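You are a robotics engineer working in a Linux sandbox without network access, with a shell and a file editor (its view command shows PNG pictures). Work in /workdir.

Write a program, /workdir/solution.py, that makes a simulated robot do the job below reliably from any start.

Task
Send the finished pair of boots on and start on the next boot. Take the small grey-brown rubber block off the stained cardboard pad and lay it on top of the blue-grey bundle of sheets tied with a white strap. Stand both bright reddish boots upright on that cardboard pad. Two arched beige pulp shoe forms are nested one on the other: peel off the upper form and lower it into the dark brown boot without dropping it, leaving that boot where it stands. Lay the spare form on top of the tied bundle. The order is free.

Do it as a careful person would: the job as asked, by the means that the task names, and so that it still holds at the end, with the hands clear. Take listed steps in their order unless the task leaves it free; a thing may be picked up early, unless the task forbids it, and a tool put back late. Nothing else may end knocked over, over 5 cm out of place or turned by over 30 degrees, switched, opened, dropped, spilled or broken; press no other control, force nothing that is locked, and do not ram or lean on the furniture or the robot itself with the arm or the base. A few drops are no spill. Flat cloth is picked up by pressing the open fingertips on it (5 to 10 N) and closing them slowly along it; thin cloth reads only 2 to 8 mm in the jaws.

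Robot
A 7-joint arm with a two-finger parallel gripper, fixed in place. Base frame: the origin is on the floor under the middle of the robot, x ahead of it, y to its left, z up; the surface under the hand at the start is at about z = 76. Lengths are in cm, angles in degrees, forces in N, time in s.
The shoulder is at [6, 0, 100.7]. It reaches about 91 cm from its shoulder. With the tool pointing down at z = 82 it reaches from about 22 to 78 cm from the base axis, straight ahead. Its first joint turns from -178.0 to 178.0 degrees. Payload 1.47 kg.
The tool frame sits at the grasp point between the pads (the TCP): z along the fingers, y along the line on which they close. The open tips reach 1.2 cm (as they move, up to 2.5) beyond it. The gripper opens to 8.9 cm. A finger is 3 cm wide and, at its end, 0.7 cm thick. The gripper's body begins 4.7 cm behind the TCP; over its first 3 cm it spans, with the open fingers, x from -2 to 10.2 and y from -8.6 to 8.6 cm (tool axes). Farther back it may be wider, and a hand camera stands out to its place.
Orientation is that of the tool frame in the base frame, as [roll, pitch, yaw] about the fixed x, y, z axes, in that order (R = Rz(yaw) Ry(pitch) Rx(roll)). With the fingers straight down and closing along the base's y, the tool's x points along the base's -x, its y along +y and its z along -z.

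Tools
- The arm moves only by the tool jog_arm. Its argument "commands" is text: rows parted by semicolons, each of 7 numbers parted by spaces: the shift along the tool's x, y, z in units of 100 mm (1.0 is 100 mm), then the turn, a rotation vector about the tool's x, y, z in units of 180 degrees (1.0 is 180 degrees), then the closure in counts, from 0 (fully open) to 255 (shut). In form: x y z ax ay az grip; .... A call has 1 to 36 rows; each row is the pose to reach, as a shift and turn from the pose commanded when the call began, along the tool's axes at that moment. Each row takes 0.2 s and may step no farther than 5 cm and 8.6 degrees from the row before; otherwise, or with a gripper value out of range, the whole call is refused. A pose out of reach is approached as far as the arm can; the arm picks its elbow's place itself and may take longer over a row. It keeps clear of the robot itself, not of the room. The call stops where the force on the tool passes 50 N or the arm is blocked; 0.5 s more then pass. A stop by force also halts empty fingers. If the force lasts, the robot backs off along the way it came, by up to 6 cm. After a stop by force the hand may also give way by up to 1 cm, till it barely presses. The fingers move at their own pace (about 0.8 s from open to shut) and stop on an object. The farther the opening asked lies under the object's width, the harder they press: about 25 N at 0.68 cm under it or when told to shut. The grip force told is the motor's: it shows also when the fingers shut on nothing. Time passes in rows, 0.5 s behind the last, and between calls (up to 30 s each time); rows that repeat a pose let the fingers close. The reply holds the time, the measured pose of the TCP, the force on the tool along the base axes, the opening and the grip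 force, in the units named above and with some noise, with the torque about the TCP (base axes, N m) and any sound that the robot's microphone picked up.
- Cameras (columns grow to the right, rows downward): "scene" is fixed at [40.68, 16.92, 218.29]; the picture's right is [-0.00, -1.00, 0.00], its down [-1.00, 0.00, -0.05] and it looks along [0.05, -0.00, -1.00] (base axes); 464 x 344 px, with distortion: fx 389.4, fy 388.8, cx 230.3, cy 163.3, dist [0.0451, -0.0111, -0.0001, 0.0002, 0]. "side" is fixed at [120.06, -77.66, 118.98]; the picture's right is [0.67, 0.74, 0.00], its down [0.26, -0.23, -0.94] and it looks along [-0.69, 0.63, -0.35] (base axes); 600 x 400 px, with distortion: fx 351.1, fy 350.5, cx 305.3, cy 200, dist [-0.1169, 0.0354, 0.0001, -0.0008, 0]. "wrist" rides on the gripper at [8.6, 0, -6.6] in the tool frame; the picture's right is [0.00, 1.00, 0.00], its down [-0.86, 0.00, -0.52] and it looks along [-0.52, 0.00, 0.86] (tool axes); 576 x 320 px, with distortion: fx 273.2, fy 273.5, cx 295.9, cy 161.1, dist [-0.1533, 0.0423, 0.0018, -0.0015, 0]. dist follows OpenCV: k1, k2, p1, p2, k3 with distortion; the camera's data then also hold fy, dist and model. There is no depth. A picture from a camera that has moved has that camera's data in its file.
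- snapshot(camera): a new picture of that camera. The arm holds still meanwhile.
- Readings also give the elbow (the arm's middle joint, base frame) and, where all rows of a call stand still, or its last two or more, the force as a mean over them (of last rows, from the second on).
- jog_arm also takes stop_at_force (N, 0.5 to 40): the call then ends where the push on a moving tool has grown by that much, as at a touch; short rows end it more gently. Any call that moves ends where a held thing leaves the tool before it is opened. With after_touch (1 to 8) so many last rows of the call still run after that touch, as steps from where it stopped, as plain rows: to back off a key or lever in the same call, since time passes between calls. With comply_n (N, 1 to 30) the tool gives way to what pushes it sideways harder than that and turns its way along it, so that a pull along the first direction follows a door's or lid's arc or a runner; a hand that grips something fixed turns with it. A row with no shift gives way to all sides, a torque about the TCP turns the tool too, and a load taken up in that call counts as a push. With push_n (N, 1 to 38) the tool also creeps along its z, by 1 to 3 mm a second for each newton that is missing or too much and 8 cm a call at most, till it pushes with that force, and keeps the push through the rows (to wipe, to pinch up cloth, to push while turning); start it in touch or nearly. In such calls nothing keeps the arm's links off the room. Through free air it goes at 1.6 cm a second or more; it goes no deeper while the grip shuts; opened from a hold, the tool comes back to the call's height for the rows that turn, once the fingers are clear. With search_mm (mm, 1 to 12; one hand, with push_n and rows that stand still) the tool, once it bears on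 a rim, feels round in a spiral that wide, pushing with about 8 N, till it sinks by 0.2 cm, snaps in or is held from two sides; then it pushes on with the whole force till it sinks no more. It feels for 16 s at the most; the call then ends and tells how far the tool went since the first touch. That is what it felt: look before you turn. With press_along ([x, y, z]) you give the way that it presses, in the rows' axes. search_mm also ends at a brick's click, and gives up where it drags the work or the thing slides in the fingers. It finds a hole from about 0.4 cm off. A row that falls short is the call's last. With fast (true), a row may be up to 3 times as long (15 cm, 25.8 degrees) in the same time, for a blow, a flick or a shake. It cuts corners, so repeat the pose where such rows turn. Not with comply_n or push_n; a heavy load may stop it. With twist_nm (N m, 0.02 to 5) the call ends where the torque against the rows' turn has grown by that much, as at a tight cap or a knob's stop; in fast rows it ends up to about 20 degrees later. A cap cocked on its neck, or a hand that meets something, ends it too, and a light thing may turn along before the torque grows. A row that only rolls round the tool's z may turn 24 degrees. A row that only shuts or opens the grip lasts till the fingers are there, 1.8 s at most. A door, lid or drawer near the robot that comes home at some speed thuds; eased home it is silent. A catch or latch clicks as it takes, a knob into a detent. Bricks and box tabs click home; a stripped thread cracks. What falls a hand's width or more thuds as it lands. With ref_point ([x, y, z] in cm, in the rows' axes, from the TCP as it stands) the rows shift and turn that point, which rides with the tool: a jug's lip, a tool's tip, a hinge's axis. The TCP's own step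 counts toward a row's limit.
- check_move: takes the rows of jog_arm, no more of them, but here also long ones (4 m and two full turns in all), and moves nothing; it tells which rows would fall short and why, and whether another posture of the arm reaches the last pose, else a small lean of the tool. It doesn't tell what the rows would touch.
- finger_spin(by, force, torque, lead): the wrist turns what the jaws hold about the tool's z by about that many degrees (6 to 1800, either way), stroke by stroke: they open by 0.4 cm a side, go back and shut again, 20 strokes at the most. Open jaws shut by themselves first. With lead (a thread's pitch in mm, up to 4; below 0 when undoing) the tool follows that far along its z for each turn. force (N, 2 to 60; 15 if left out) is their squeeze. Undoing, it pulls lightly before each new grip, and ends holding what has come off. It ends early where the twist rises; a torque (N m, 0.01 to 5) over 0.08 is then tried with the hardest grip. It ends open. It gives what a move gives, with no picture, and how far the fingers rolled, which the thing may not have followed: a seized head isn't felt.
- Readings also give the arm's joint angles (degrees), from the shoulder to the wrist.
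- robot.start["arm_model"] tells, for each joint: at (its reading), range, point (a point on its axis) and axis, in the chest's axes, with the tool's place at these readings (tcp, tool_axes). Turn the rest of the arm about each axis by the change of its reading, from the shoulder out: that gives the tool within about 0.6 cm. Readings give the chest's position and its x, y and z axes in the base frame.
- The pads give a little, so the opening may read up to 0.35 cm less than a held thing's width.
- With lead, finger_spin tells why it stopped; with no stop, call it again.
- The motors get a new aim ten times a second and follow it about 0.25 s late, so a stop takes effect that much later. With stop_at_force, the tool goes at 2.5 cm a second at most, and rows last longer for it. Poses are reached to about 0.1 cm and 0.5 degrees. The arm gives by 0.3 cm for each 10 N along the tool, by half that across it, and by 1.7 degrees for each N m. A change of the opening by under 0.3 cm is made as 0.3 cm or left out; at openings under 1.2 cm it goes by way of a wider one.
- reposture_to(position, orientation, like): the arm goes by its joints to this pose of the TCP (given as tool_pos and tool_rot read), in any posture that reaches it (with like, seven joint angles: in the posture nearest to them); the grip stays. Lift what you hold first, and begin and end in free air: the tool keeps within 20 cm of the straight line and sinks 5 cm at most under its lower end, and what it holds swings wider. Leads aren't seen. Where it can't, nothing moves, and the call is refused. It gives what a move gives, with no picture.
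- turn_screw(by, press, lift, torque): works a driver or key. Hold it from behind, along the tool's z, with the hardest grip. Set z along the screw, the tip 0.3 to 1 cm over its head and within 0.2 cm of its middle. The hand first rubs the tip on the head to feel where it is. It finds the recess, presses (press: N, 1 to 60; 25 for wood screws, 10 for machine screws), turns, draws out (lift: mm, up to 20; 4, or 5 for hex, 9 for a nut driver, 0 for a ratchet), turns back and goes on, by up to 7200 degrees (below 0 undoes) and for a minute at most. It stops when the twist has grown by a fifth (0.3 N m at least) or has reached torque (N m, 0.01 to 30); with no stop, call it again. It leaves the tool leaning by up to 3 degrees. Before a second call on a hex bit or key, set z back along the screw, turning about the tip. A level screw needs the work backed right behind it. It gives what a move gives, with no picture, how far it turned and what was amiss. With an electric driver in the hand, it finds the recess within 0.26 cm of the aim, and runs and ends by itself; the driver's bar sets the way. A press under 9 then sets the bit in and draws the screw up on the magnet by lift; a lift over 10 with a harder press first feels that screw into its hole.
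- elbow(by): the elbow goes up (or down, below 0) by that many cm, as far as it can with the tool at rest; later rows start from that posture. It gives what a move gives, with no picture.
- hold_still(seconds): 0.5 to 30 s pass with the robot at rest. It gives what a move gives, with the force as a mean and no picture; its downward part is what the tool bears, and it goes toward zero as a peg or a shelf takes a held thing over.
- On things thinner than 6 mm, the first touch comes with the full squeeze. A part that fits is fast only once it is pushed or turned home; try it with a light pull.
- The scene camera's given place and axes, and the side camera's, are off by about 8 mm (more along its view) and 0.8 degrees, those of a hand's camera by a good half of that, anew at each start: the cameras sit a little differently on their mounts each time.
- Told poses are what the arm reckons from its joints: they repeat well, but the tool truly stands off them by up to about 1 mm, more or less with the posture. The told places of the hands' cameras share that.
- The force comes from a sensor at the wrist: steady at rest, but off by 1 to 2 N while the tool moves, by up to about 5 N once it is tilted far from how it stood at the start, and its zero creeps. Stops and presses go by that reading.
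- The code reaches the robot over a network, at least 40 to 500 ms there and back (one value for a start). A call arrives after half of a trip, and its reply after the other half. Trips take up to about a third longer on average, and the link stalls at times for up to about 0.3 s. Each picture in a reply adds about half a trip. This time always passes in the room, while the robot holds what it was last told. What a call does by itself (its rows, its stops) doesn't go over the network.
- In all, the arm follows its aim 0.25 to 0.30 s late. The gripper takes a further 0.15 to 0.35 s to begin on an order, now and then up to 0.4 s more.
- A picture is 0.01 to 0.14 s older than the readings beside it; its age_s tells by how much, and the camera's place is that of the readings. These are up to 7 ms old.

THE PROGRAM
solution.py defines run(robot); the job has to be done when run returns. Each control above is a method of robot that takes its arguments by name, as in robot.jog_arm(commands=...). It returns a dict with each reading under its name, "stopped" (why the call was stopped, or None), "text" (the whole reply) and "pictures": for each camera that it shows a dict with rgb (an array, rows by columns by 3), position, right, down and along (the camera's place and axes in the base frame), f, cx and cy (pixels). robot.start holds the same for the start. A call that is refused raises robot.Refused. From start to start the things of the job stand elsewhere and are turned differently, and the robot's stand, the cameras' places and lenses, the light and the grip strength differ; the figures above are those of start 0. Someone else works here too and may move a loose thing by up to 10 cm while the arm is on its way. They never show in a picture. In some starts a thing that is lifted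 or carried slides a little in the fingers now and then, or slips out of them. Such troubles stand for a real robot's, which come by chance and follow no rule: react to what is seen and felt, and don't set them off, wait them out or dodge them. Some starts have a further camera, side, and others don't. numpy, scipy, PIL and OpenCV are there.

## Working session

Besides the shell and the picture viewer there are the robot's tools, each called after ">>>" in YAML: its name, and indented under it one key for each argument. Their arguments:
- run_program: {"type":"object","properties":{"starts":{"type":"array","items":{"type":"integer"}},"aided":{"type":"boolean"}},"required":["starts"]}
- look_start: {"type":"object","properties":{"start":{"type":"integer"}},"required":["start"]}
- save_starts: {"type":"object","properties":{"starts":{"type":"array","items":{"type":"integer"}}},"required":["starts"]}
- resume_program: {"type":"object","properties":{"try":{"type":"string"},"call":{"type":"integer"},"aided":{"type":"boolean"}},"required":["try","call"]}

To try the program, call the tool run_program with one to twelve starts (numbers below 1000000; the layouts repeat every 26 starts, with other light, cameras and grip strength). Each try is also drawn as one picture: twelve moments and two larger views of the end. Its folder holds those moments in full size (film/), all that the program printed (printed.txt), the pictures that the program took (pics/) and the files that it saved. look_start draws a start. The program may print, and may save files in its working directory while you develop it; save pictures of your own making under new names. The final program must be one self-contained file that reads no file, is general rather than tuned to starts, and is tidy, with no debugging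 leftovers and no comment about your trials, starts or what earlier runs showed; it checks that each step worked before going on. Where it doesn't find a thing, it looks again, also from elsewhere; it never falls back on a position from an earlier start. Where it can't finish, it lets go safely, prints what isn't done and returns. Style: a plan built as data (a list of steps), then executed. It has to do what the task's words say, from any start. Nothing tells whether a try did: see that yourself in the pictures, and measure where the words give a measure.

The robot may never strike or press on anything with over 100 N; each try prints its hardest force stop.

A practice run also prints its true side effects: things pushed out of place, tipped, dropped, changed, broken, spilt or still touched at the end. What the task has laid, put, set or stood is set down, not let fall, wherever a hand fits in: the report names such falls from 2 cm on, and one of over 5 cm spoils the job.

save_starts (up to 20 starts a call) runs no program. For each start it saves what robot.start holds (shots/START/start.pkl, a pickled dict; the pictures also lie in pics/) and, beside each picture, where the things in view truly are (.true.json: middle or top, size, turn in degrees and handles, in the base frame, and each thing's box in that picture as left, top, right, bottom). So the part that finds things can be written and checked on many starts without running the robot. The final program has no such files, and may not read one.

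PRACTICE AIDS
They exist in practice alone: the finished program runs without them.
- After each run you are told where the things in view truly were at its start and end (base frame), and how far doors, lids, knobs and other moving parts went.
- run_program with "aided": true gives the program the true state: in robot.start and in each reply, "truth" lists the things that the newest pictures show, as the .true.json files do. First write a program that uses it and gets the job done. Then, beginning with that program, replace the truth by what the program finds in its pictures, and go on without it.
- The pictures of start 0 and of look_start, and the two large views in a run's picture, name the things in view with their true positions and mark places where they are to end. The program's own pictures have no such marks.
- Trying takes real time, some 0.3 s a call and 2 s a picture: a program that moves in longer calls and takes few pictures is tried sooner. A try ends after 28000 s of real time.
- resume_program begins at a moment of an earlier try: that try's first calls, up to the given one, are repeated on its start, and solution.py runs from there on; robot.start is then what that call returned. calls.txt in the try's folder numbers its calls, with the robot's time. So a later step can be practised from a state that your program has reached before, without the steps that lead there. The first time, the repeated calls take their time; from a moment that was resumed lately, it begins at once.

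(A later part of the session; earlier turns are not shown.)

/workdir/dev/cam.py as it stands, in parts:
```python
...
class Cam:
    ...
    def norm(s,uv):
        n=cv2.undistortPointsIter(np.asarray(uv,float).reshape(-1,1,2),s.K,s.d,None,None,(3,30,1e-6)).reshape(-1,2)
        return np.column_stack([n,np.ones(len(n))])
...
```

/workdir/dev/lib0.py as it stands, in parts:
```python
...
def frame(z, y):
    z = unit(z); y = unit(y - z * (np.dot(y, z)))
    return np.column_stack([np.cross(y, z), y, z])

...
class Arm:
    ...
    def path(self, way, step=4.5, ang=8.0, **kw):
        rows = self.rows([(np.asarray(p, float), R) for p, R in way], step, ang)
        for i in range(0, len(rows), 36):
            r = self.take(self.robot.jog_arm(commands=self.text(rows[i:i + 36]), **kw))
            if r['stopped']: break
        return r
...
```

View /workdir/dev/m.png

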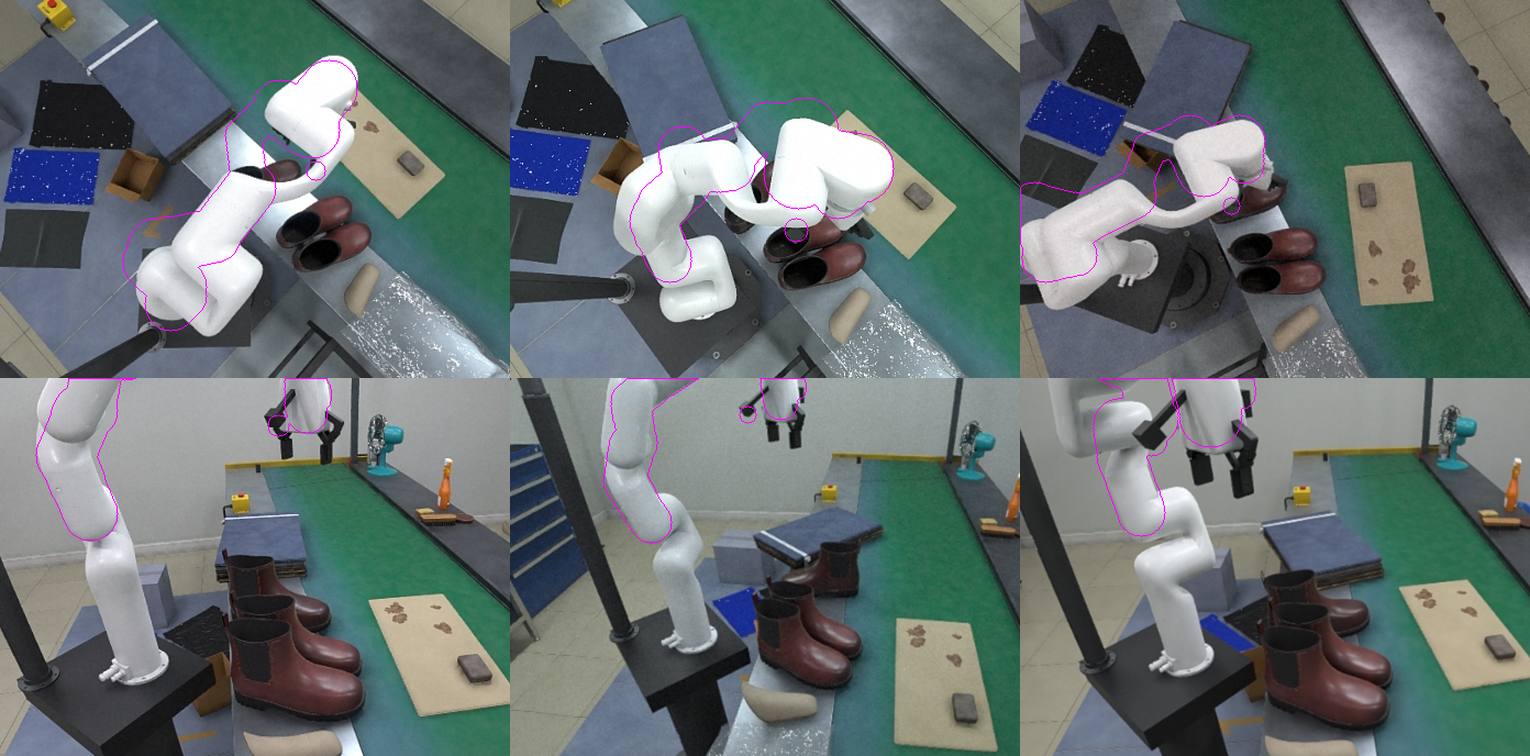

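```bash
cd /workdir; mkdir -p src; cat > src/a_geometry.py <<'E'
"""Clear the pad, stand the finished boots on it and put a shoe form into the next boot.

Lengths are in cm, angles in degrees and forces in N, all in the robot's base frame.
A thing's own frame has x toward its toe (or along its length) and its origin under its middle.
"""
from dataclasses import dataclass, replace

import cv2
import numpy as np
from scipy import ndimage
from scipy.optimize import minimize
from scipy.spatial import cKDTree
from scipy.spatial.transform import Rotation

# ---------------------------------------------------------------- geometry

UP = np.array([0.0, 0.0, 1.0])
FINGERS_DOWN = np.diag([1.0, -1.0, -1.0])
SHOULDER = np.array([6.0, 0.0, 100.7])


class Setback(Exception):
    """A step did not work out and has to be begun anew."""


def unit(v):
    v = np.asarray(v, float)
    return v / np.maximum(np.linalg.norm(v, axis=-1, keepdims=True), 1e-9)


def wrap(angle, period=360.0):
    return (angle + period / 2) % period - period / 2


def heading(yaw):
    return np.array([np.cos(np.radians(yaw)), np.sin(np.radians(yaw)), 0.0])


def about_z(yaw):
    c, s, _ = heading(yaw)
    return np.array([[c, -s, 0.0], [s, c, 0.0], [0.0, 0.0, 1.0]])


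def about_y(pitch):
    c, s, _ = heading(pitch)
    return np.array([[c, 0.0, s], [0.0, 1.0, 0.0], [-s, 0.0, c]])


def pitched(yaw, pitch):
    """Tool axes with the fingers pointing toward yaw, pitch below level, the camera ahead."""
    return about_z(yaw) @ about_y(pitch - 90.0) @ FINGERS_DOWN


def bearing(point):
    return np.degrees(np.arctan2(point[1] - SHOULDER[1], point[0] - SHOULDER[0]))


def grid(*axes):
    return np.stack(np.meshgrid(*axes, indexing="ij"), -1).reshape(-1, len(axes)).astype(float)


@dataclass(frozen=True, eq=False)
class Pose:
    at: np.ndarray
    axes: np.ndarray

    def __matmul__(self, other):
        return Pose(self.at + self.axes @ other.at, self.axes @ other.axes)

    def inverse(self):
        return Pose(-self.axes.T @ self.at, self.axes.T)

    def carry(self, points):
        return np.asarray(points, float) @ self.axes.T + self.at

    def shifted(self, by):
        return Pose(self.at + by, self.axes)

    def raised(self, by):
        return self.shifted(by * UP)

    def backed(self, by):
        return self.shifted(-by * self.axes[:, 2])

    def yaw_and_lean(self):
        """A tool pose as a turn about the vertical, within half a turn of the arm, and a lean."""
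        _, _, z, w = Rotation.from_matrix(self.axes @ FINGERS_DOWN).as_quat()
        yaw = bearing(self.at) + wrap(2 * np.degrees(np.arctan2(z, w)) - bearing(self.at))
        return yaw, Rotation.from_matrix(about_z(-yaw) @ self.axes @ FINGERS_DOWN).as_rotvec()


def between(start, end, stride=4.0, swing=7.0):
    """Tool poses along a line; the hand turns the way that spares its last joint's limit."""
    (yaw0, lean0), (yaw1, lean1) = start.yaw_and_lean(), end.yaw_and_lean()
    turn = np.hypot(yaw1 - yaw0, np.degrees(np.linalg.norm(lean1 - lean0)))
    count = max(1, int(np.ceil(max(np.linalg.norm(end.at - start.at) / stride, turn / swing))))
    shares = np.arange(1, count + 1) / count
    leans = Rotation.from_rotvec(lean0 + np.outer(shares, lean1 - lean0)).as_matrix()
    return [Pose(start.at + s * (end.at - start.at), about_z(yaw0 + s * (yaw1 - yaw0)) @ lean @ FINGERS_DOWN)
            for s, lean in zip(shares, leans)]


def through(poses, stride=4.0, swing=7.0):
    return [pose for a, b in zip(poses, poses[1:]) for pose in between(a, b, stride, swing)]


# ---------------------------------------------------------------- the things

LEDGE_Z, BELT_Z, PAD_Z, BUNDLE_Z = 76.0, 75.5, 75.9, 81.5
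PAD_HALF = np.array([22.5, 11.25])
BUNDLE_HALF = np.array([20.0, 14.0])
BLOCK_HALF, BLOCK_HEIGHT = np.array([3.9, 2.6]), 2.2
SHAFT_X, SHAFT_HALF, RIM_Z = -6.84, np.array([6.14, 3.85]), 17.1


def rim(scale=1.0, count=48):
    """The top edge of a boot's shaft."""
    t = np.linspace(0, 2 * np.pi, count, endpoint=False)
    return np.column_stack([SHAFT_X + scale * SHAFT_HALF[0] * np.cos(t), scale * SHAFT_HALF[1] * np.sin(t),
                            RIM_Z + 0.16 * np.cos(t) + 0.35 * np.cos(2 * t)])


def arch(foot_x, foot_z, half_width, top_x, top_z, squareness=0.75):
    """A rounded cross-section from one lower edge over the top to the other."""
    t = np.linspace(0, np.pi, 13)
    rise = np.abs(np.sin(t)) ** squareness
    return np.column_stack([foot_x + (top_x - foot_x) * rise,
                            half_width * np.sign(np.cos(t)) * np.abs(np.cos(t)) ** squareness,
                            foot_z + (top_z - foot_z) * rise])


SOLE = np.array([(x, side * y, 0.0) for side in (-1, 1) for x, y in
                 [(-13.0, 0.8), (-12, 2.5), (-10, 3.8), (-8, 4.2), (-4, 4.2), (0, 4.7), (4, 5.15),
                  (7, 5.0), (10, 4.0), (12, 2.7), (13.4, 0.8)]])
VAMP = [arch(x, 2.5, half_width, x, top) for x, half_width, top in
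        [(-2, 3.9, 12.5), (1, 4.2, 10.2), (4, 4.4, 8.7), (7, 4.2, 8.0), (10, 3.4, 6.9), (12, 2.1, 5.3),
         (12.8, 0.6, 3.8)]]
BOOT = np.vstack([SOLE, SOLE + 2 * UP, *VAMP, *[rim(1.0, 24) - drop * UP for drop in (0, 3, 6, 9, 12)],
                  [[-13.3, 0, 18.6], [-13.4, 0, 19.7]]])
FORM_ARCHES = [arch(*section, squareness=0.6) for section in
               [(7.6, 0.0, 2.0, 7.1, 2.9), (6.2, 0.0, 2.7, 5.6, 3.9), (3.0, 0.0, 2.95, 3.0, 4.6),
                (0.0, 0.0, 3.1, 0.0, 5.1), (-3.2, 0.0, 3.2, -2.2, 5.7), (-5.0, 2.0, 3.05, -4.4, 6.5),
                (-6.4, 4.6, 2.8, -6.2, 7.7), (-7.3, 6.8, 2.4, -8.0, 9.4)]]
FORM = np.vstack(FORM_ARCHES)
BLOCK = grid([-3.9, 0, 3.9], [-2.6, 0, 2.6], [0, BLOCK_HEIGHT])
SHAPES = {"boot": BOOT, "form": FORM, "block": BLOCK,
          "pad": grid([-PAD_HALF[0], PAD_HALF[0]], [-PAD_HALF[1], PAD_HALF[1]], [0]),
          "bundle": grid(np.linspace(-20, 20, 21), np.linspace(-14, 14, 15), [-3, 0])}


@dataclass(frozen=True)
class Thing:
    """Where a thing stands; z is its foot, or the top of the pad and of the bundle."""
    kind: str
    x: float
    y: float
    z: float
    yaw: float

    @property
    def at(self):
        return np.array([self.x, self.y, self.z])

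    @property
    def pose(self):
        return Pose(self.at, about_z(self.yaw))

    @property
    def points(self):
        return self.pose.carry(SHAPES[self.kind])

    def margin(self, points):
        """How far the points lie inside the edge of this pad or bundle."""
        half = PAD_HALF if self.kind == "pad" else BUNDLE_HALF
        return float((half - np.abs(self.pose.inverse().carry(points)[..., :2])).min())


# ---------------------------------------------------------------- reach and clearance

UPPER_ARM, FOREARM, WRIST_OFFSET, HAND_LENGTH = 29.77, 35.12, 7.6, 24.7
FOREARM_SKEW = np.radians(12.75)
LONGEST_STRETCH = 64.3
FULL_GAP = 8.88
CAMERA = Pose(np.array([8.6, 0.0, -6.6]),
              np.array([[0.0, -0.8562, -0.5166], [1.0, 0.0, 0.0], [0.0, -0.5166, 0.8562]]))


def stretch(at, along):
    """The least distance from shoulder to wrist for tool points and finger directions."""
    back = SHOULDER - (at - HAND_LENGTH * along)
    axial = (back * along).sum(-1)
    return np.hypot(axial, np.sqrt(np.maximum((back ** 2).sum(-1) - axial ** 2, 0)) - WRIST_OFFSET)


def hand_balls(gap):
    """Balls (x, y, z, radius) that cover the hand, in the tool frame, the fingers first."""
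    half = gap / 2
    fingers = [(x, s * (half + 0.5), z, 0.8) for s in (-1, 1) for x in (-0.8, 0.8) for z in (1.2, -1.2)]
    links = [(0, s * y, z, r) for s in (-1, 1) for y, z, r in
             [(half + 1.3, -3.5, 1.5), (half + 2.6, -6.2, 1.7), (2.0, -8.2, 3.0)]]
    body = [(0, 0, -13, 4.3), (0, 0, -19, 4.6), (0, 0, -HAND_LENGTH, 4.6), (-5.3, 0, -12.5, 2.3), (9, 0, -7.5, 2.7)]
    return np.array(fingers + links + body, float)


FINGER_BALLS = 8


def arm_balls(pose, gap):
    """Balls that cover hand and arm with the elbow up, or None for a pose out of reach."""
    along = pose.axes[:, 2]
    flange = pose.at - HAND_LENGTH * along
    forearm = flange - SHOULDER
    for _ in range(4):
        outward = unit(forearm - along * (forearm @ along))
        wrist = flange - WRIST_OFFSET * outward
        span = np.linalg.norm(wrist - SHOULDER)
        if not 24.0 < span < LONGEST_STRETCH:
            return None
        line = (wrist - SHOULDER) / span
        above = unit(UP - line * line[2])
        foot = (UPPER_ARM ** 2 - FOREARM ** 2 + span ** 2) / (2 * span)
        height = np.sqrt(UPPER_ARM ** 2 - foot ** 2)
        slope = FOREARM_SKEW - np.arctan2(height, span - foot)
        forearm = line * np.cos(slope) + above * np.sin(slope)
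    elbow = SHOULDER + foot * line + height * above
    wrist_bend, wrist_roll = forearm @ along, outward @ pose.axes[:, 0]
    if not -0.8 < wrist_bend < 0.97 or wrist_roll < -0.93 or np.hypot(*(wrist - SHOULDER)[:2]) < 14:
        return None
    right = unit(np.array([line[1], -line[0], 0.0]))
    centres = [(SHOULDER + elbow) / 2, (SHOULDER + 3 * elbow) / 4, elbow, elbow + 7 * right,
               wrist - 29 * forearm + 6 * right, wrist - 24 * forearm, wrist - 19 * forearm, wrist - 14 * forearm,
               wrist - 7 * forearm + 5 * right, wrist + 5 * right, wrist]
    hand = hand_balls(gap)
    return np.vstack([np.column_stack([pose.carry(hand[:, :3]), hand[:, 3]]),
                      np.column_stack([centres, np.full(len(centres), 5.0)])])


class Obstacles:
    def __init__(self, things):
        points = [thing.points for thing in things if thing.kind != "pad"]
        self.tree = cKDTree(np.vstack(points) if points else np.zeros((1, 3)))

    def room(self, pose, gap):
        """The least clearance of arm and hand from things and bench; negative if out of reach."""
        balls = arm_balls(pose, gap)
        if balls is None:
            return -99.0
        over_bench = (balls[FINGER_BALLS:, 2] - balls[FINGER_BALLS:, 3]).min() - LEDGE_Z
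        return min((self.tree.query(balls[:, :3])[0] - balls[:, 3]).min(), over_bench + 0.5)

    def distance(self, points):
        return min(self.tree.query(points, distance_upper_bound=12.0)[0].min(), 12.0)


E
cat > dev/truth.py <<'E'
import json,glob,numpy as np
def parse(T,Thing):
    out={}
    for t in sorted(T,key=lambda t:(t.get('centre') or t.get('top'))[2]):
        c=t.get('centre') or t.get('top'); n=t['name']
        if 'block' in n: out['block']=Thing('block',c[0],c[1],c[2]-1.1,t['yaw'])
        if 'pad' in n: out['pad']=Thing('pad',c[0],c[1],75.9,t['yaw'])
        if 'bundle' in n: out['bundle']=Thing('bundle',c[0],c[1],81.5,t['yaw'])
        if 'boot' in n: out['dark boot' if 'dark' in n else 'first boot' if 'right' in n else 'second boot']=Thing('boot',c[0],c[1],t['foot_top_z'][0],t['yaw'])
        if 'pulp' in n: out['spare form' if 'spare form' not in out else 'upper form']=Thing('form',c[0],c[1],c[2]-4.9,t['yaw'])
    return out
def raw(i):
    T={}
    for f in glob.glob(f'/workdir/shots/{i%26}/pics/*.true.json'):
        for t in json.load(open(f))['things']: T[t['name']+str(t.get('centre'))]=t
    return list(T.values())
E
cat > dev/t.py <<'E'
import sys; sys.path[:0]=['dev','src']
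from a_geometry import *; import truth
for i in range(26):
    W=truth.parse(truth.raw(i),Thing); b=W['block']; s='%2d r%.0f rel%4.0f '%(i,np.hypot(b.x-6,b.y),wrap(b.yaw-bearing(b.at),180))
    for names in (['first boot','second boot','dark boot'],['dark boot']):
        O=Obstacles([W[n] for n in names]); 
        for turns in ((0,180),(90,270)):
            best=(-99,)
            for t in turns:
                for ph in range(90,20,-5):
                    for back in (0,0.8) if t%180 else (0,1,2):
                        R=pitched(t,ph); tip=-back*heading(t)+UP*(0.4+1.5*np.cos(np.radians(ph)))
                        g=b.pose@Pose(tip,R).backed(1.6 if t%180 else 2.2)
                        r=min(O.room(g,8.8),3)-0.002*(90-ph)-.1*back
                        if r>best[0]: best=(round(float(r),1),ph,back)
            s+=' %-18s'%(best,)
    print(s)
E
python3 dev/t.py
```

```text
 0 r78 rel -79  (-99,)             (3.0, 65, 0)       (-99,)             (3.0, 75, 0)      
 1 r76 rel -78  (-99,)             (3.0, 70, 0)       (-99,)             (3.0, 75, 0)      
 2 r77 rel -76  (-99,)             (3.0, 70, 0)       (-99,)             (3.0, 75, 0)      
 3 r64 rel  84  (3.0, 90, 0)       (3.0, 90, 0)       (3.0, 90, 0)       (3.0, 90, 0)      
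 4 r72 rel -69  (3.0, 80, 0)       (3.0, 85, 0)       (3.0, 85, 0)       (3.0, 90, 0)      
 5 r85 rel -79  (-99,)             (0.8, 40, 0.8)     (-99,)             (2.6, 55, 0.8)    
 6 r87 rel -72  (-99,)             (-3.8, 40, 0.8)    (-99,)             (2.9, 40, 0)      
 7 r77 rel  79  (-99,)             (3.0, 65, 0)       (-99,)             (3.0, 75, 0)      
 8 r78 rel -79  (-99,)             (3.0, 70, 0)       (-99,)             (3.0, 75, 0)      
 9 r76 rel -73  (-99,)             (3.0, 70, 0)       (-99,)             (3.0, 70, 0)      
10 r85 rel -51  (-99,)             (1.7, 40, 0)       (-99,)             (2.9, 40, 0)      
11 r84 rel -65  (-99,)             (-0.8, 40, 0.8)    (-99,)             (2.9, 45, 0)      
12 r73 rel  78  (2.7, 70, 1)       (3.0, 85, 0)       (3.0, 80, 0)       (3.0, 85, 0)      
13 r87 rel -74  (-99,)             (-3.9, 25, 0.8)    (-99,)             (2.9, 40, 0)      
14 r83 rel -85  (-99,)             (1.6, 65, 0.8)     (-99,)             (2.9, 45, 0)      
15 r81 rel -85  (-99,)             (1.3, 60, 0.8)     (-99,)             (3.0, 65, 0)      
16 r80 rel  62  (-99,)             (2.5, 55, 0.8)     (-99,)             (2.5, 55, 0.8)    
17 r65 rel  79  (3.0, 90, 0)       (3.0, 90, 0)       (3.0, 90, 0)       (3.0, 90, 0)      
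18 r71 rel -73  (3.0, 90, 0)       (3.0, 90, 0)       (3.0, 90, 0)       (3.0, 90, 0)      
19 r76 rel  68  (0.3, 55, 2)       (3.0, 75, 0)       (2.9, 45, 0)       (3.0, 75, 0)      
20 r82 rel -80  (-99,)             (0.0, 60, 0.8)     (-99,)             (2.9, 45, 0)      
21 r80 rel  69  (-99,)             (2.9, 55, 0)       (-99,)             (3.0, 70, 0)      
22 r64 rel -87  (3.0, 90, 0)       (3.0, 90, 0)       (3.0, 90, 0)       (3.0, 90, 0)      
23 r83 rel -57  (-99,)             (-0.0, 50, 0.8)    (-99,)             (2.9, 45, 0)      
24 r77 rel -77  (-99,)             (2.8, 65, 0.8)     (-99,)             (3.0, 75, 0)      
25 r75 rel  89  (-99,)             (3.0, 75, 0)       (-99,)             (3.0, 80, 0)      
```

```bash
cd /workdir && ls -la . dev src data && cat src/a_geometry.py
```

```text
.:
total 44
drwxr-xr-x  9 agent agent 4096 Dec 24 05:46 .
drwxr-xr-x 22 root  root  4096 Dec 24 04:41 ..
drwxr-xr-x  2 agent agent 4096 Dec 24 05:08 data
drwxr-xr-x  2 agent agent 4096 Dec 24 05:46 dev
drwxr-xr-x  2 agent agent 4096 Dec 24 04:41 pics
drwxr-xr-x 23 agent agent 4096 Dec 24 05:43 runs
drwxr-xr-x 28 agent agent 4096 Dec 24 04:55 shots
-rw-r--r--  1 agent agent 7869 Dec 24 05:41 solution.py
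drwxr-xr-x  2 agent agent 4096 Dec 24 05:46 src
drwxr-xr-x  3 agent agent 4096 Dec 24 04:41 start0

data:
total 40928
drwxr-xr-x 2 agent agent     4096 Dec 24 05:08 .
drwxr-xr-x 9 agent agent     4096 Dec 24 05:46 ..
-rw-r--r-- 1 agent agent 13869726 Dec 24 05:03 boot0.pkl
-rw-r--r-- 1 agent agent  1106064 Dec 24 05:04 boothull.npz
-rw-r--r-- 1 agent agent  9431963 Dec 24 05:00 cal3.pkl
-rw-r--r-- 1 agent agent  7214812 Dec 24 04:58 form3.pkl
-rw-r--r-- 1 agent agent  2604404 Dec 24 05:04 formhull.npz
-rw-r--r-- 1 agent agent  7661173 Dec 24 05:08 hold3.pkl

dev:
total 14620
drwxr-xr-x 2 agent agent    4096 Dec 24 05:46 .
drwxr-xr-x 9 agent agent    4096 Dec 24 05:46 ..
-rw-r--r-- 1 agent agent    1730 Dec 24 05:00 ba.py
-rw-r--r-- 1 agent agent    1171 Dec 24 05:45 body.py
-rw-r--r-- 1 agent agent    1206 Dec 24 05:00 cam.py
-rw-r--r-- 1 agent agent     755 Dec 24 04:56 e1.py
-rw-r--r-- 1 agent agent     728 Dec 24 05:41 e10.py
-rw-r--r-- 1 agent agent     597 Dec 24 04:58 e2.py
-rw-r--r-- 1 agent agent     980 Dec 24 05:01 e3.py
-rw-r--r-- 1 agent agent     929 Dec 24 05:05 e4.py
-rw-r--r-- 1 agent agent     707 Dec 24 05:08 e5.py
-rw-r--r-- 1 agent agent    1782 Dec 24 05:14 e6.py
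-rw-r--r-- 1 agent agent    1545 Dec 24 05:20 e7.py
-rw-r--r-- 1 agent agent    1665 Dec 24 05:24 e8.py
-rw-r--r-- 1 agent agent     849 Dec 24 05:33 e9.py
-rw-r--r-- 1 agent agent    3783 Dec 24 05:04 hull.py
-rw-r--r-- 1 agent agent    7141 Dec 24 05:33 lib0.py
-rw-r--r-- 1 agent agent 1641269 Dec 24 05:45 m.png
-rw-r--r-- 1 agent agent 2779648 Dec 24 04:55 m_scene0.png
-rw-r--r-- 1 agent agent 2666230 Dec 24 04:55 m_scene1.png
-rw-r--r-- 1 agent agent 1977007 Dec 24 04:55 m_side.png
-rw-r--r-- 1 agent agent 2947762 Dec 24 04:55 m_wrist0.png
-rw-r--r-- 1 agent agent 2858464 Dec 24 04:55 m_wrist1.png
-rw-r--r-- 1 agent agent     684 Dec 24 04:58 mont.py
-rw-r--r-- 1 agent agent     906 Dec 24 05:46 t.py
-rw-r--r-- 1 agent agent     649 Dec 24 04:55 tab.py
-rw-r--r-- 1 agent agent     925 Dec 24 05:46 truth.py
-rw-r--r-- 1 agent agent     405 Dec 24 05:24 v1.py

src:
total 20
drwxr-xr-x 2 agent agent  4096 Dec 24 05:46 .
drwxr-xr-x 9 agent agent  4096 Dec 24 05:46 ..
-rw-r--r-- 1 agent agent 10094 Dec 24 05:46 a_geometry.py
"""Clear the pad, stand the finished boots on it and put a shoe form into the next boot.

Lengths are in cm, angles in degrees and forces in N, all in the robot's base frame.
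A thing's own frame has x toward its toe (or along its length) and its origin under its middle.
"""
from dataclasses import dataclass, replace

import cv2
import numpy as np
from scipy import ndimage
from scipy.optimize import minimize
from scipy.spatial import cKDTree
from scipy.spatial.transform import Rotation

# ---------------------------------------------------------------- geometry

UP = np.array([0.0, 0.0, 1.0])
FINGERS_DOWN = np.diag([1.0, -1.0, -1.0])
SHOULDER = np.array([6.0, 0.0, 100.7])


class Setback(Exception):
    """A step did not work out and has to be begun anew."""


def unit(v):
    v = np.asarray(v, float)
    return v / np.maximum(np.linalg.norm(v, axis=-1, keepdims=True), 1e-9)


def wrap(angle, period=360.0):
    return (angle + period / 2) % period - period / 2


def heading(yaw):
    return np.array([np.cos(np.radians(yaw)), np.sin(np.radians(yaw)), 0.0])


def about_z(yaw):
    c, s, _ = heading(yaw)
    return np.array([[c, -s, 0.0], [s, c, 0.0], [0.0, 0.0, 1.0]])


def about_y(pitch):
    c, s, _ = heading(pitch)
    return np.array([[c, 0.0, s], [0.0, 1.0, 0.0], [-s, 0.0, c]])


def pitched(yaw, pitch):
    """Tool axes with the fingers pointing toward yaw, pitch below level, the camera ahead."""
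    return about_z(yaw) @ about_y(pitch - 90.0) @ FINGERS_DOWN


def bearing(point):
    return np.degrees(np.arctan2(point[1] - SHOULDER[1], point[0] - SHOULDER[0]))


def grid(*axes):
    return np.stack(np.meshgrid(*axes, indexing="ij"), -1).reshape(-1, len(axes)).astype(float)


@dataclass(frozen=True, eq=False)
class Pose:
    at: np.ndarray
    axes: np.ndarray

    def __matmul__(self, other):
        return Pose(self.at + self.axes @ other.at, self.axes @ other.axes)

    def inverse(self):
        return Pose(-self.axes.T @ self.at, self.axes.T)

    def carry(self, points):
        return np.asarray(points, float) @ self.axes.T + self.at

    def shifted(self, by):
        return Pose(self.at + by, self.axes)

    def raised(self, by):
        return self.shifted(by * UP)

    def backed(self, by):
        return self.shifted(-by * self.axes[:, 2])

    def yaw_and_lean(self):
        """A tool pose as a turn about the vertical, within half a turn of the arm, and a lean."""
        _, _, z, w = Rotation.from_matrix(self.axes @ FINGERS_DOWN).as_quat()
        yaw = bearing(self.at) + wrap(2 * np.degrees(np.arctan2(z, w)) - bearing(self.at))
        return yaw, Rotation.from_matrix(about_z(-yaw) @ self.axes @ FINGERS_DOWN).as_rotvec()


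def between(start, end, stride=4.0, swing=7.0):
    """Tool poses along a line; the hand turns the way that spares its last joint's limit."""
    (yaw0, lean0), (yaw1, lean1) = start.yaw_and_lean(), end.yaw_and_lean()
    turn = np.hypot(yaw1 - yaw0, np.degrees(np.linalg.norm(lean1 - lean0)))
    count = max(1, int(np.ceil(max(np.linalg.norm(end.at - start.at) / stride, turn / swing))))
    shares = np.arange(1, count + 1) / count
    leans = Rotation.from_rotvec(lean0 + np.outer(shares, lean1 - lean0)).as_matrix()
    return [Pose(start.at + s * (end.at - start.at), about_z(yaw0 + s * (yaw1 - yaw0)) @ lean @ FINGERS_DOWN)
            for s, lean in zip(shares, leans)]


def through(poses, stride=4.0, swing=7.0):
    return [pose for a, b in zip(poses, poses[1:]) for pose in between(a, b, stride, swing)]


# ---------------------------------------------------------------- the things

LEDGE_Z, BELT_Z, PAD_Z, BUNDLE_Z = 76.0, 75.5, 75.9, 81.5
PAD_HALF = np.array([22.5, 11.25])
BUNDLE_HALF = np.array([20.0, 14.0])
BLOCK_HALF, BLOCK_HEIGHT = np.array([3.9, 2.6]), 2.2
SHAFT_X, SHAFT_HALF, RIM_Z = -6.84, np.array([6.14, 3.85]), 17.1


def rim(scale=1.0, count=48):
    """The top edge of a boot's shaft."""
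    t = np.linspace(0, 2 * np.pi, count, endpoint=False)
    return np.column_stack([SHAFT_X + scale * SHAFT_HALF[0] * np.cos(t), scale * SHAFT_HALF[1] * np.sin(t),
                            RIM_Z + 0.16 * np.cos(t) + 0.35 * np.cos(2 * t)])


def arch(foot_x, foot_z, half_width, top_x, top_z, squareness=0.75):
    """A rounded cross-section from one lower edge over the top to the other."""
    t = np.linspace(0, np.pi, 13)
    rise = np.abs(np.sin(t)) ** squareness
    return np.column_stack([foot_x + (top_x - foot_x) * rise,
                            half_width * np.sign(np.cos(t)) * np.abs(np.cos(t)) ** squareness,
                            foot_z + (top_z - foot_z) * rise])


SOLE = np.array([(x, side * y, 0.0) for side in (-1, 1) for x, y in
                 [(-13.0, 0.8), (-12, 2.5), (-10, 3.8), (-8, 4.2), (-4, 4.2), (0, 4.7), (4, 5.15),
                  (7, 5.0), (10, 4.0), (12, 2.7), (13.4, 0.8)]])
VAMP = [arch(x, 2.5, half_width, x, top) for x, half_width, top in
        [(-2, 3.9, 12.5), (1, 4.2, 10.2), (4, 4.4, 8.7), (7, 4.2, 8.0), (10, 3.4, 6.9), (12, 2.1, 5.3),
         (12.8, 0.6, 3.8)]]
BOOT = np.vstack([SOLE, SOLE + 2 * UP, *VAMP, *[rim(1.0, 24) - drop * UP for drop in (0, 3, 6, 9, 12)],
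                  [[-13.3, 0, 18.6], [-13.4, 0, 19.7]]])
FORM_ARCHES = [arch(*section, squareness=0.6) for section in
               [(7.6, 0.0, 2.0, 7.1, 2.9), (6.2, 0.0, 2.7, 5.6, 3.9), (3.0, 0.0, 2.95, 3.0, 4.6),
                (0.0, 0.0, 3.1, 0.0, 5.1), (-3.2, 0.0, 3.2, -2.2, 5.7), (-5.0, 2.0, 3.05, -4.4, 6.5),
                (-6.4, 4.6, 2.8, -6.2, 7.7), (-7.3, 6.8, 2.4, -8.0, 9.4)]]
FORM = np.vstack(FORM_ARCHES)
BLOCK = grid([-3.9, 0, 3.9], [-2.6, 0, 2.6], [0, BLOCK_HEIGHT])
SHAPES = {"boot": BOOT, "form": FORM, "block": BLOCK,
          "pad": grid([-PAD_HALF[0], PAD_HALF[0]], [-PAD_HALF[1], PAD_HALF[1]], [0]),
          "bundle": grid(np.linspace(-20, 20, 21), np.linspace(-14, 14, 15), [-3, 0])}


@dataclass(frozen=True)
class Thing:
    """Where a thing stands; z is its foot, or the top of the pad and of the bundle."""
    kind: str
    x: float
    y: float
    z: float
    yaw: float

    @property
    def at(self):
        return np.array([self.x, self.y, self.z])

    @property
    def pose(self):
        return Pose(self.at, about_z(self.yaw))

    @property
    def points(self):
        return self.pose.carry(SHAPES[self.kind])

    def margin(self, points):
        """How far the points lie inside the edge of this pad or bundle."""
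        half = PAD_HALF if self.kind == "pad" else BUNDLE_HALF
        return float((half - np.abs(self.pose.inverse().carry(points)[..., :2])).min())


# ---------------------------------------------------------------- reach and clearance

UPPER_ARM, FOREARM, WRIST_OFFSET, HAND_LENGTH = 29.77, 35.12, 7.6, 24.7
FOREARM_SKEW = np.radians(12.75)
LONGEST_STRETCH = 64.3
FULL_GAP = 8.88
CAMERA = Pose(np.array([8.6, 0.0, -6.6]),
              np.array([[0.0, -0.8562, -0.5166], [1.0, 0.0, 0.0], [0.0, -0.5166, 0.8562]]))


def stretch(at, along):
    """The least distance from shoulder to wrist for tool points and finger directions."""
    back = SHOULDER - (at - HAND_LENGTH * along)
    axial = (back * along).sum(-1)
    return np.hypot(axial, np.sqrt(np.maximum((back ** 2).sum(-1) - axial ** 2, 0)) - WRIST_OFFSET)


def hand_balls(gap):
    """Balls (x, y, z, radius) that cover the hand, in the tool frame, the fingers first."""
    half = gap / 2
    fingers = [(x, s * (half + 0.5), z, 0.8) for s in (-1, 1) for x in (-0.8, 0.8) for z in (1.2, -1.2)]
    links = [(0, s * y, z, r) for s in (-1, 1) for y, z, r in
             [(half + 1.3, -3.5, 1.5), (half + 2.6, -6.2, 1.7), (2.0, -8.2, 3.0)]]
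    body = [(0, 0, -13, 4.3), (0, 0, -19, 4.6), (0, 0, -HAND_LENGTH, 4.6), (-5.3, 0, -12.5, 2.3), (9, 0, -7.5, 2.7)]
    return np.array(fingers + links + body, float)


FINGER_BALLS = 8


def arm_balls(pose, gap):
    """Balls that cover hand and arm with the elbow up, or None for a pose out of reach."""
    along = pose.axes[:, 2]
    flange = pose.at - HAND_LENGTH * along
    forearm = flange - SHOULDER
    for _ in range(4):
        outward = unit(forearm - along * (forearm @ along))
        wrist = flange - WRIST_OFFSET * outward
        span = np.linalg.norm(wrist - SHOULDER)
        if not 24.0 < span < LONGEST_STRETCH:
            return None
        line = (wrist - SHOULDER) / span
        above = unit(UP - line * line[2])
        foot = (UPPER_ARM ** 2 - FOREARM ** 2 + span ** 2) / (2 * span)
        height = np.sqrt(UPPER_ARM ** 2 - foot ** 2)
        slope = FOREARM_SKEW - np.arctan2(height, span - foot)
        forearm = line * np.cos(slope) + above * np.sin(slope)
    elbow = SHOULDER + foot * line + height * above
    wrist_bend, wrist_roll = forearm @ along, outward @ pose.axes[:, 0]
    if not -0.8 < wrist_bend < 0.97 or wrist_roll < -0.93 or np.hypot(*(wrist - SHOULDER)[:2]) < 14:
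        return None
    right = unit(np.array([line[1], -line[0], 0.0]))
    centres = [(SHOULDER + elbow) / 2, (SHOULDER + 3 * elbow) / 4, elbow, elbow + 7 * right,
               wrist - 29 * forearm + 6 * right, wrist - 24 * forearm, wrist - 19 * forearm, wrist - 14 * forearm,
               wrist - 7 * forearm + 5 * right, wrist + 5 * right, wrist]
    hand = hand_balls(gap)
    return np.vstack([np.column_stack([pose.carry(hand[:, :3]), hand[:, 3]]),
                      np.column_stack([centres, np.full(len(centres), 5.0)])])


class Obstacles:
    def __init__(self, things):
        points = [thing.points for thing in things if thing.kind != "pad"]
        self.tree = cKDTree(np.vstack(points) if points else np.zeros((1, 3)))

    def room(self, pose, gap):
        """The least clearance of arm and hand from things and bench; negative if out of reach."""
        balls = arm_balls(pose, gap)
        if balls is None:
            return -99.0
        over_bench = (balls[FINGER_BALLS:, 2] - balls[FINGER_BALLS:, 3]).min() - LEDGE_Z
        return min((self.tree.query(balls[:, :3])[0] - balls[:, 3]).min(), over_bench + 0.5)

    def distance(self, points):
        return min(self.tree.query(points, distance_upper_bound=12.0)[0].min(), 12.0)
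```

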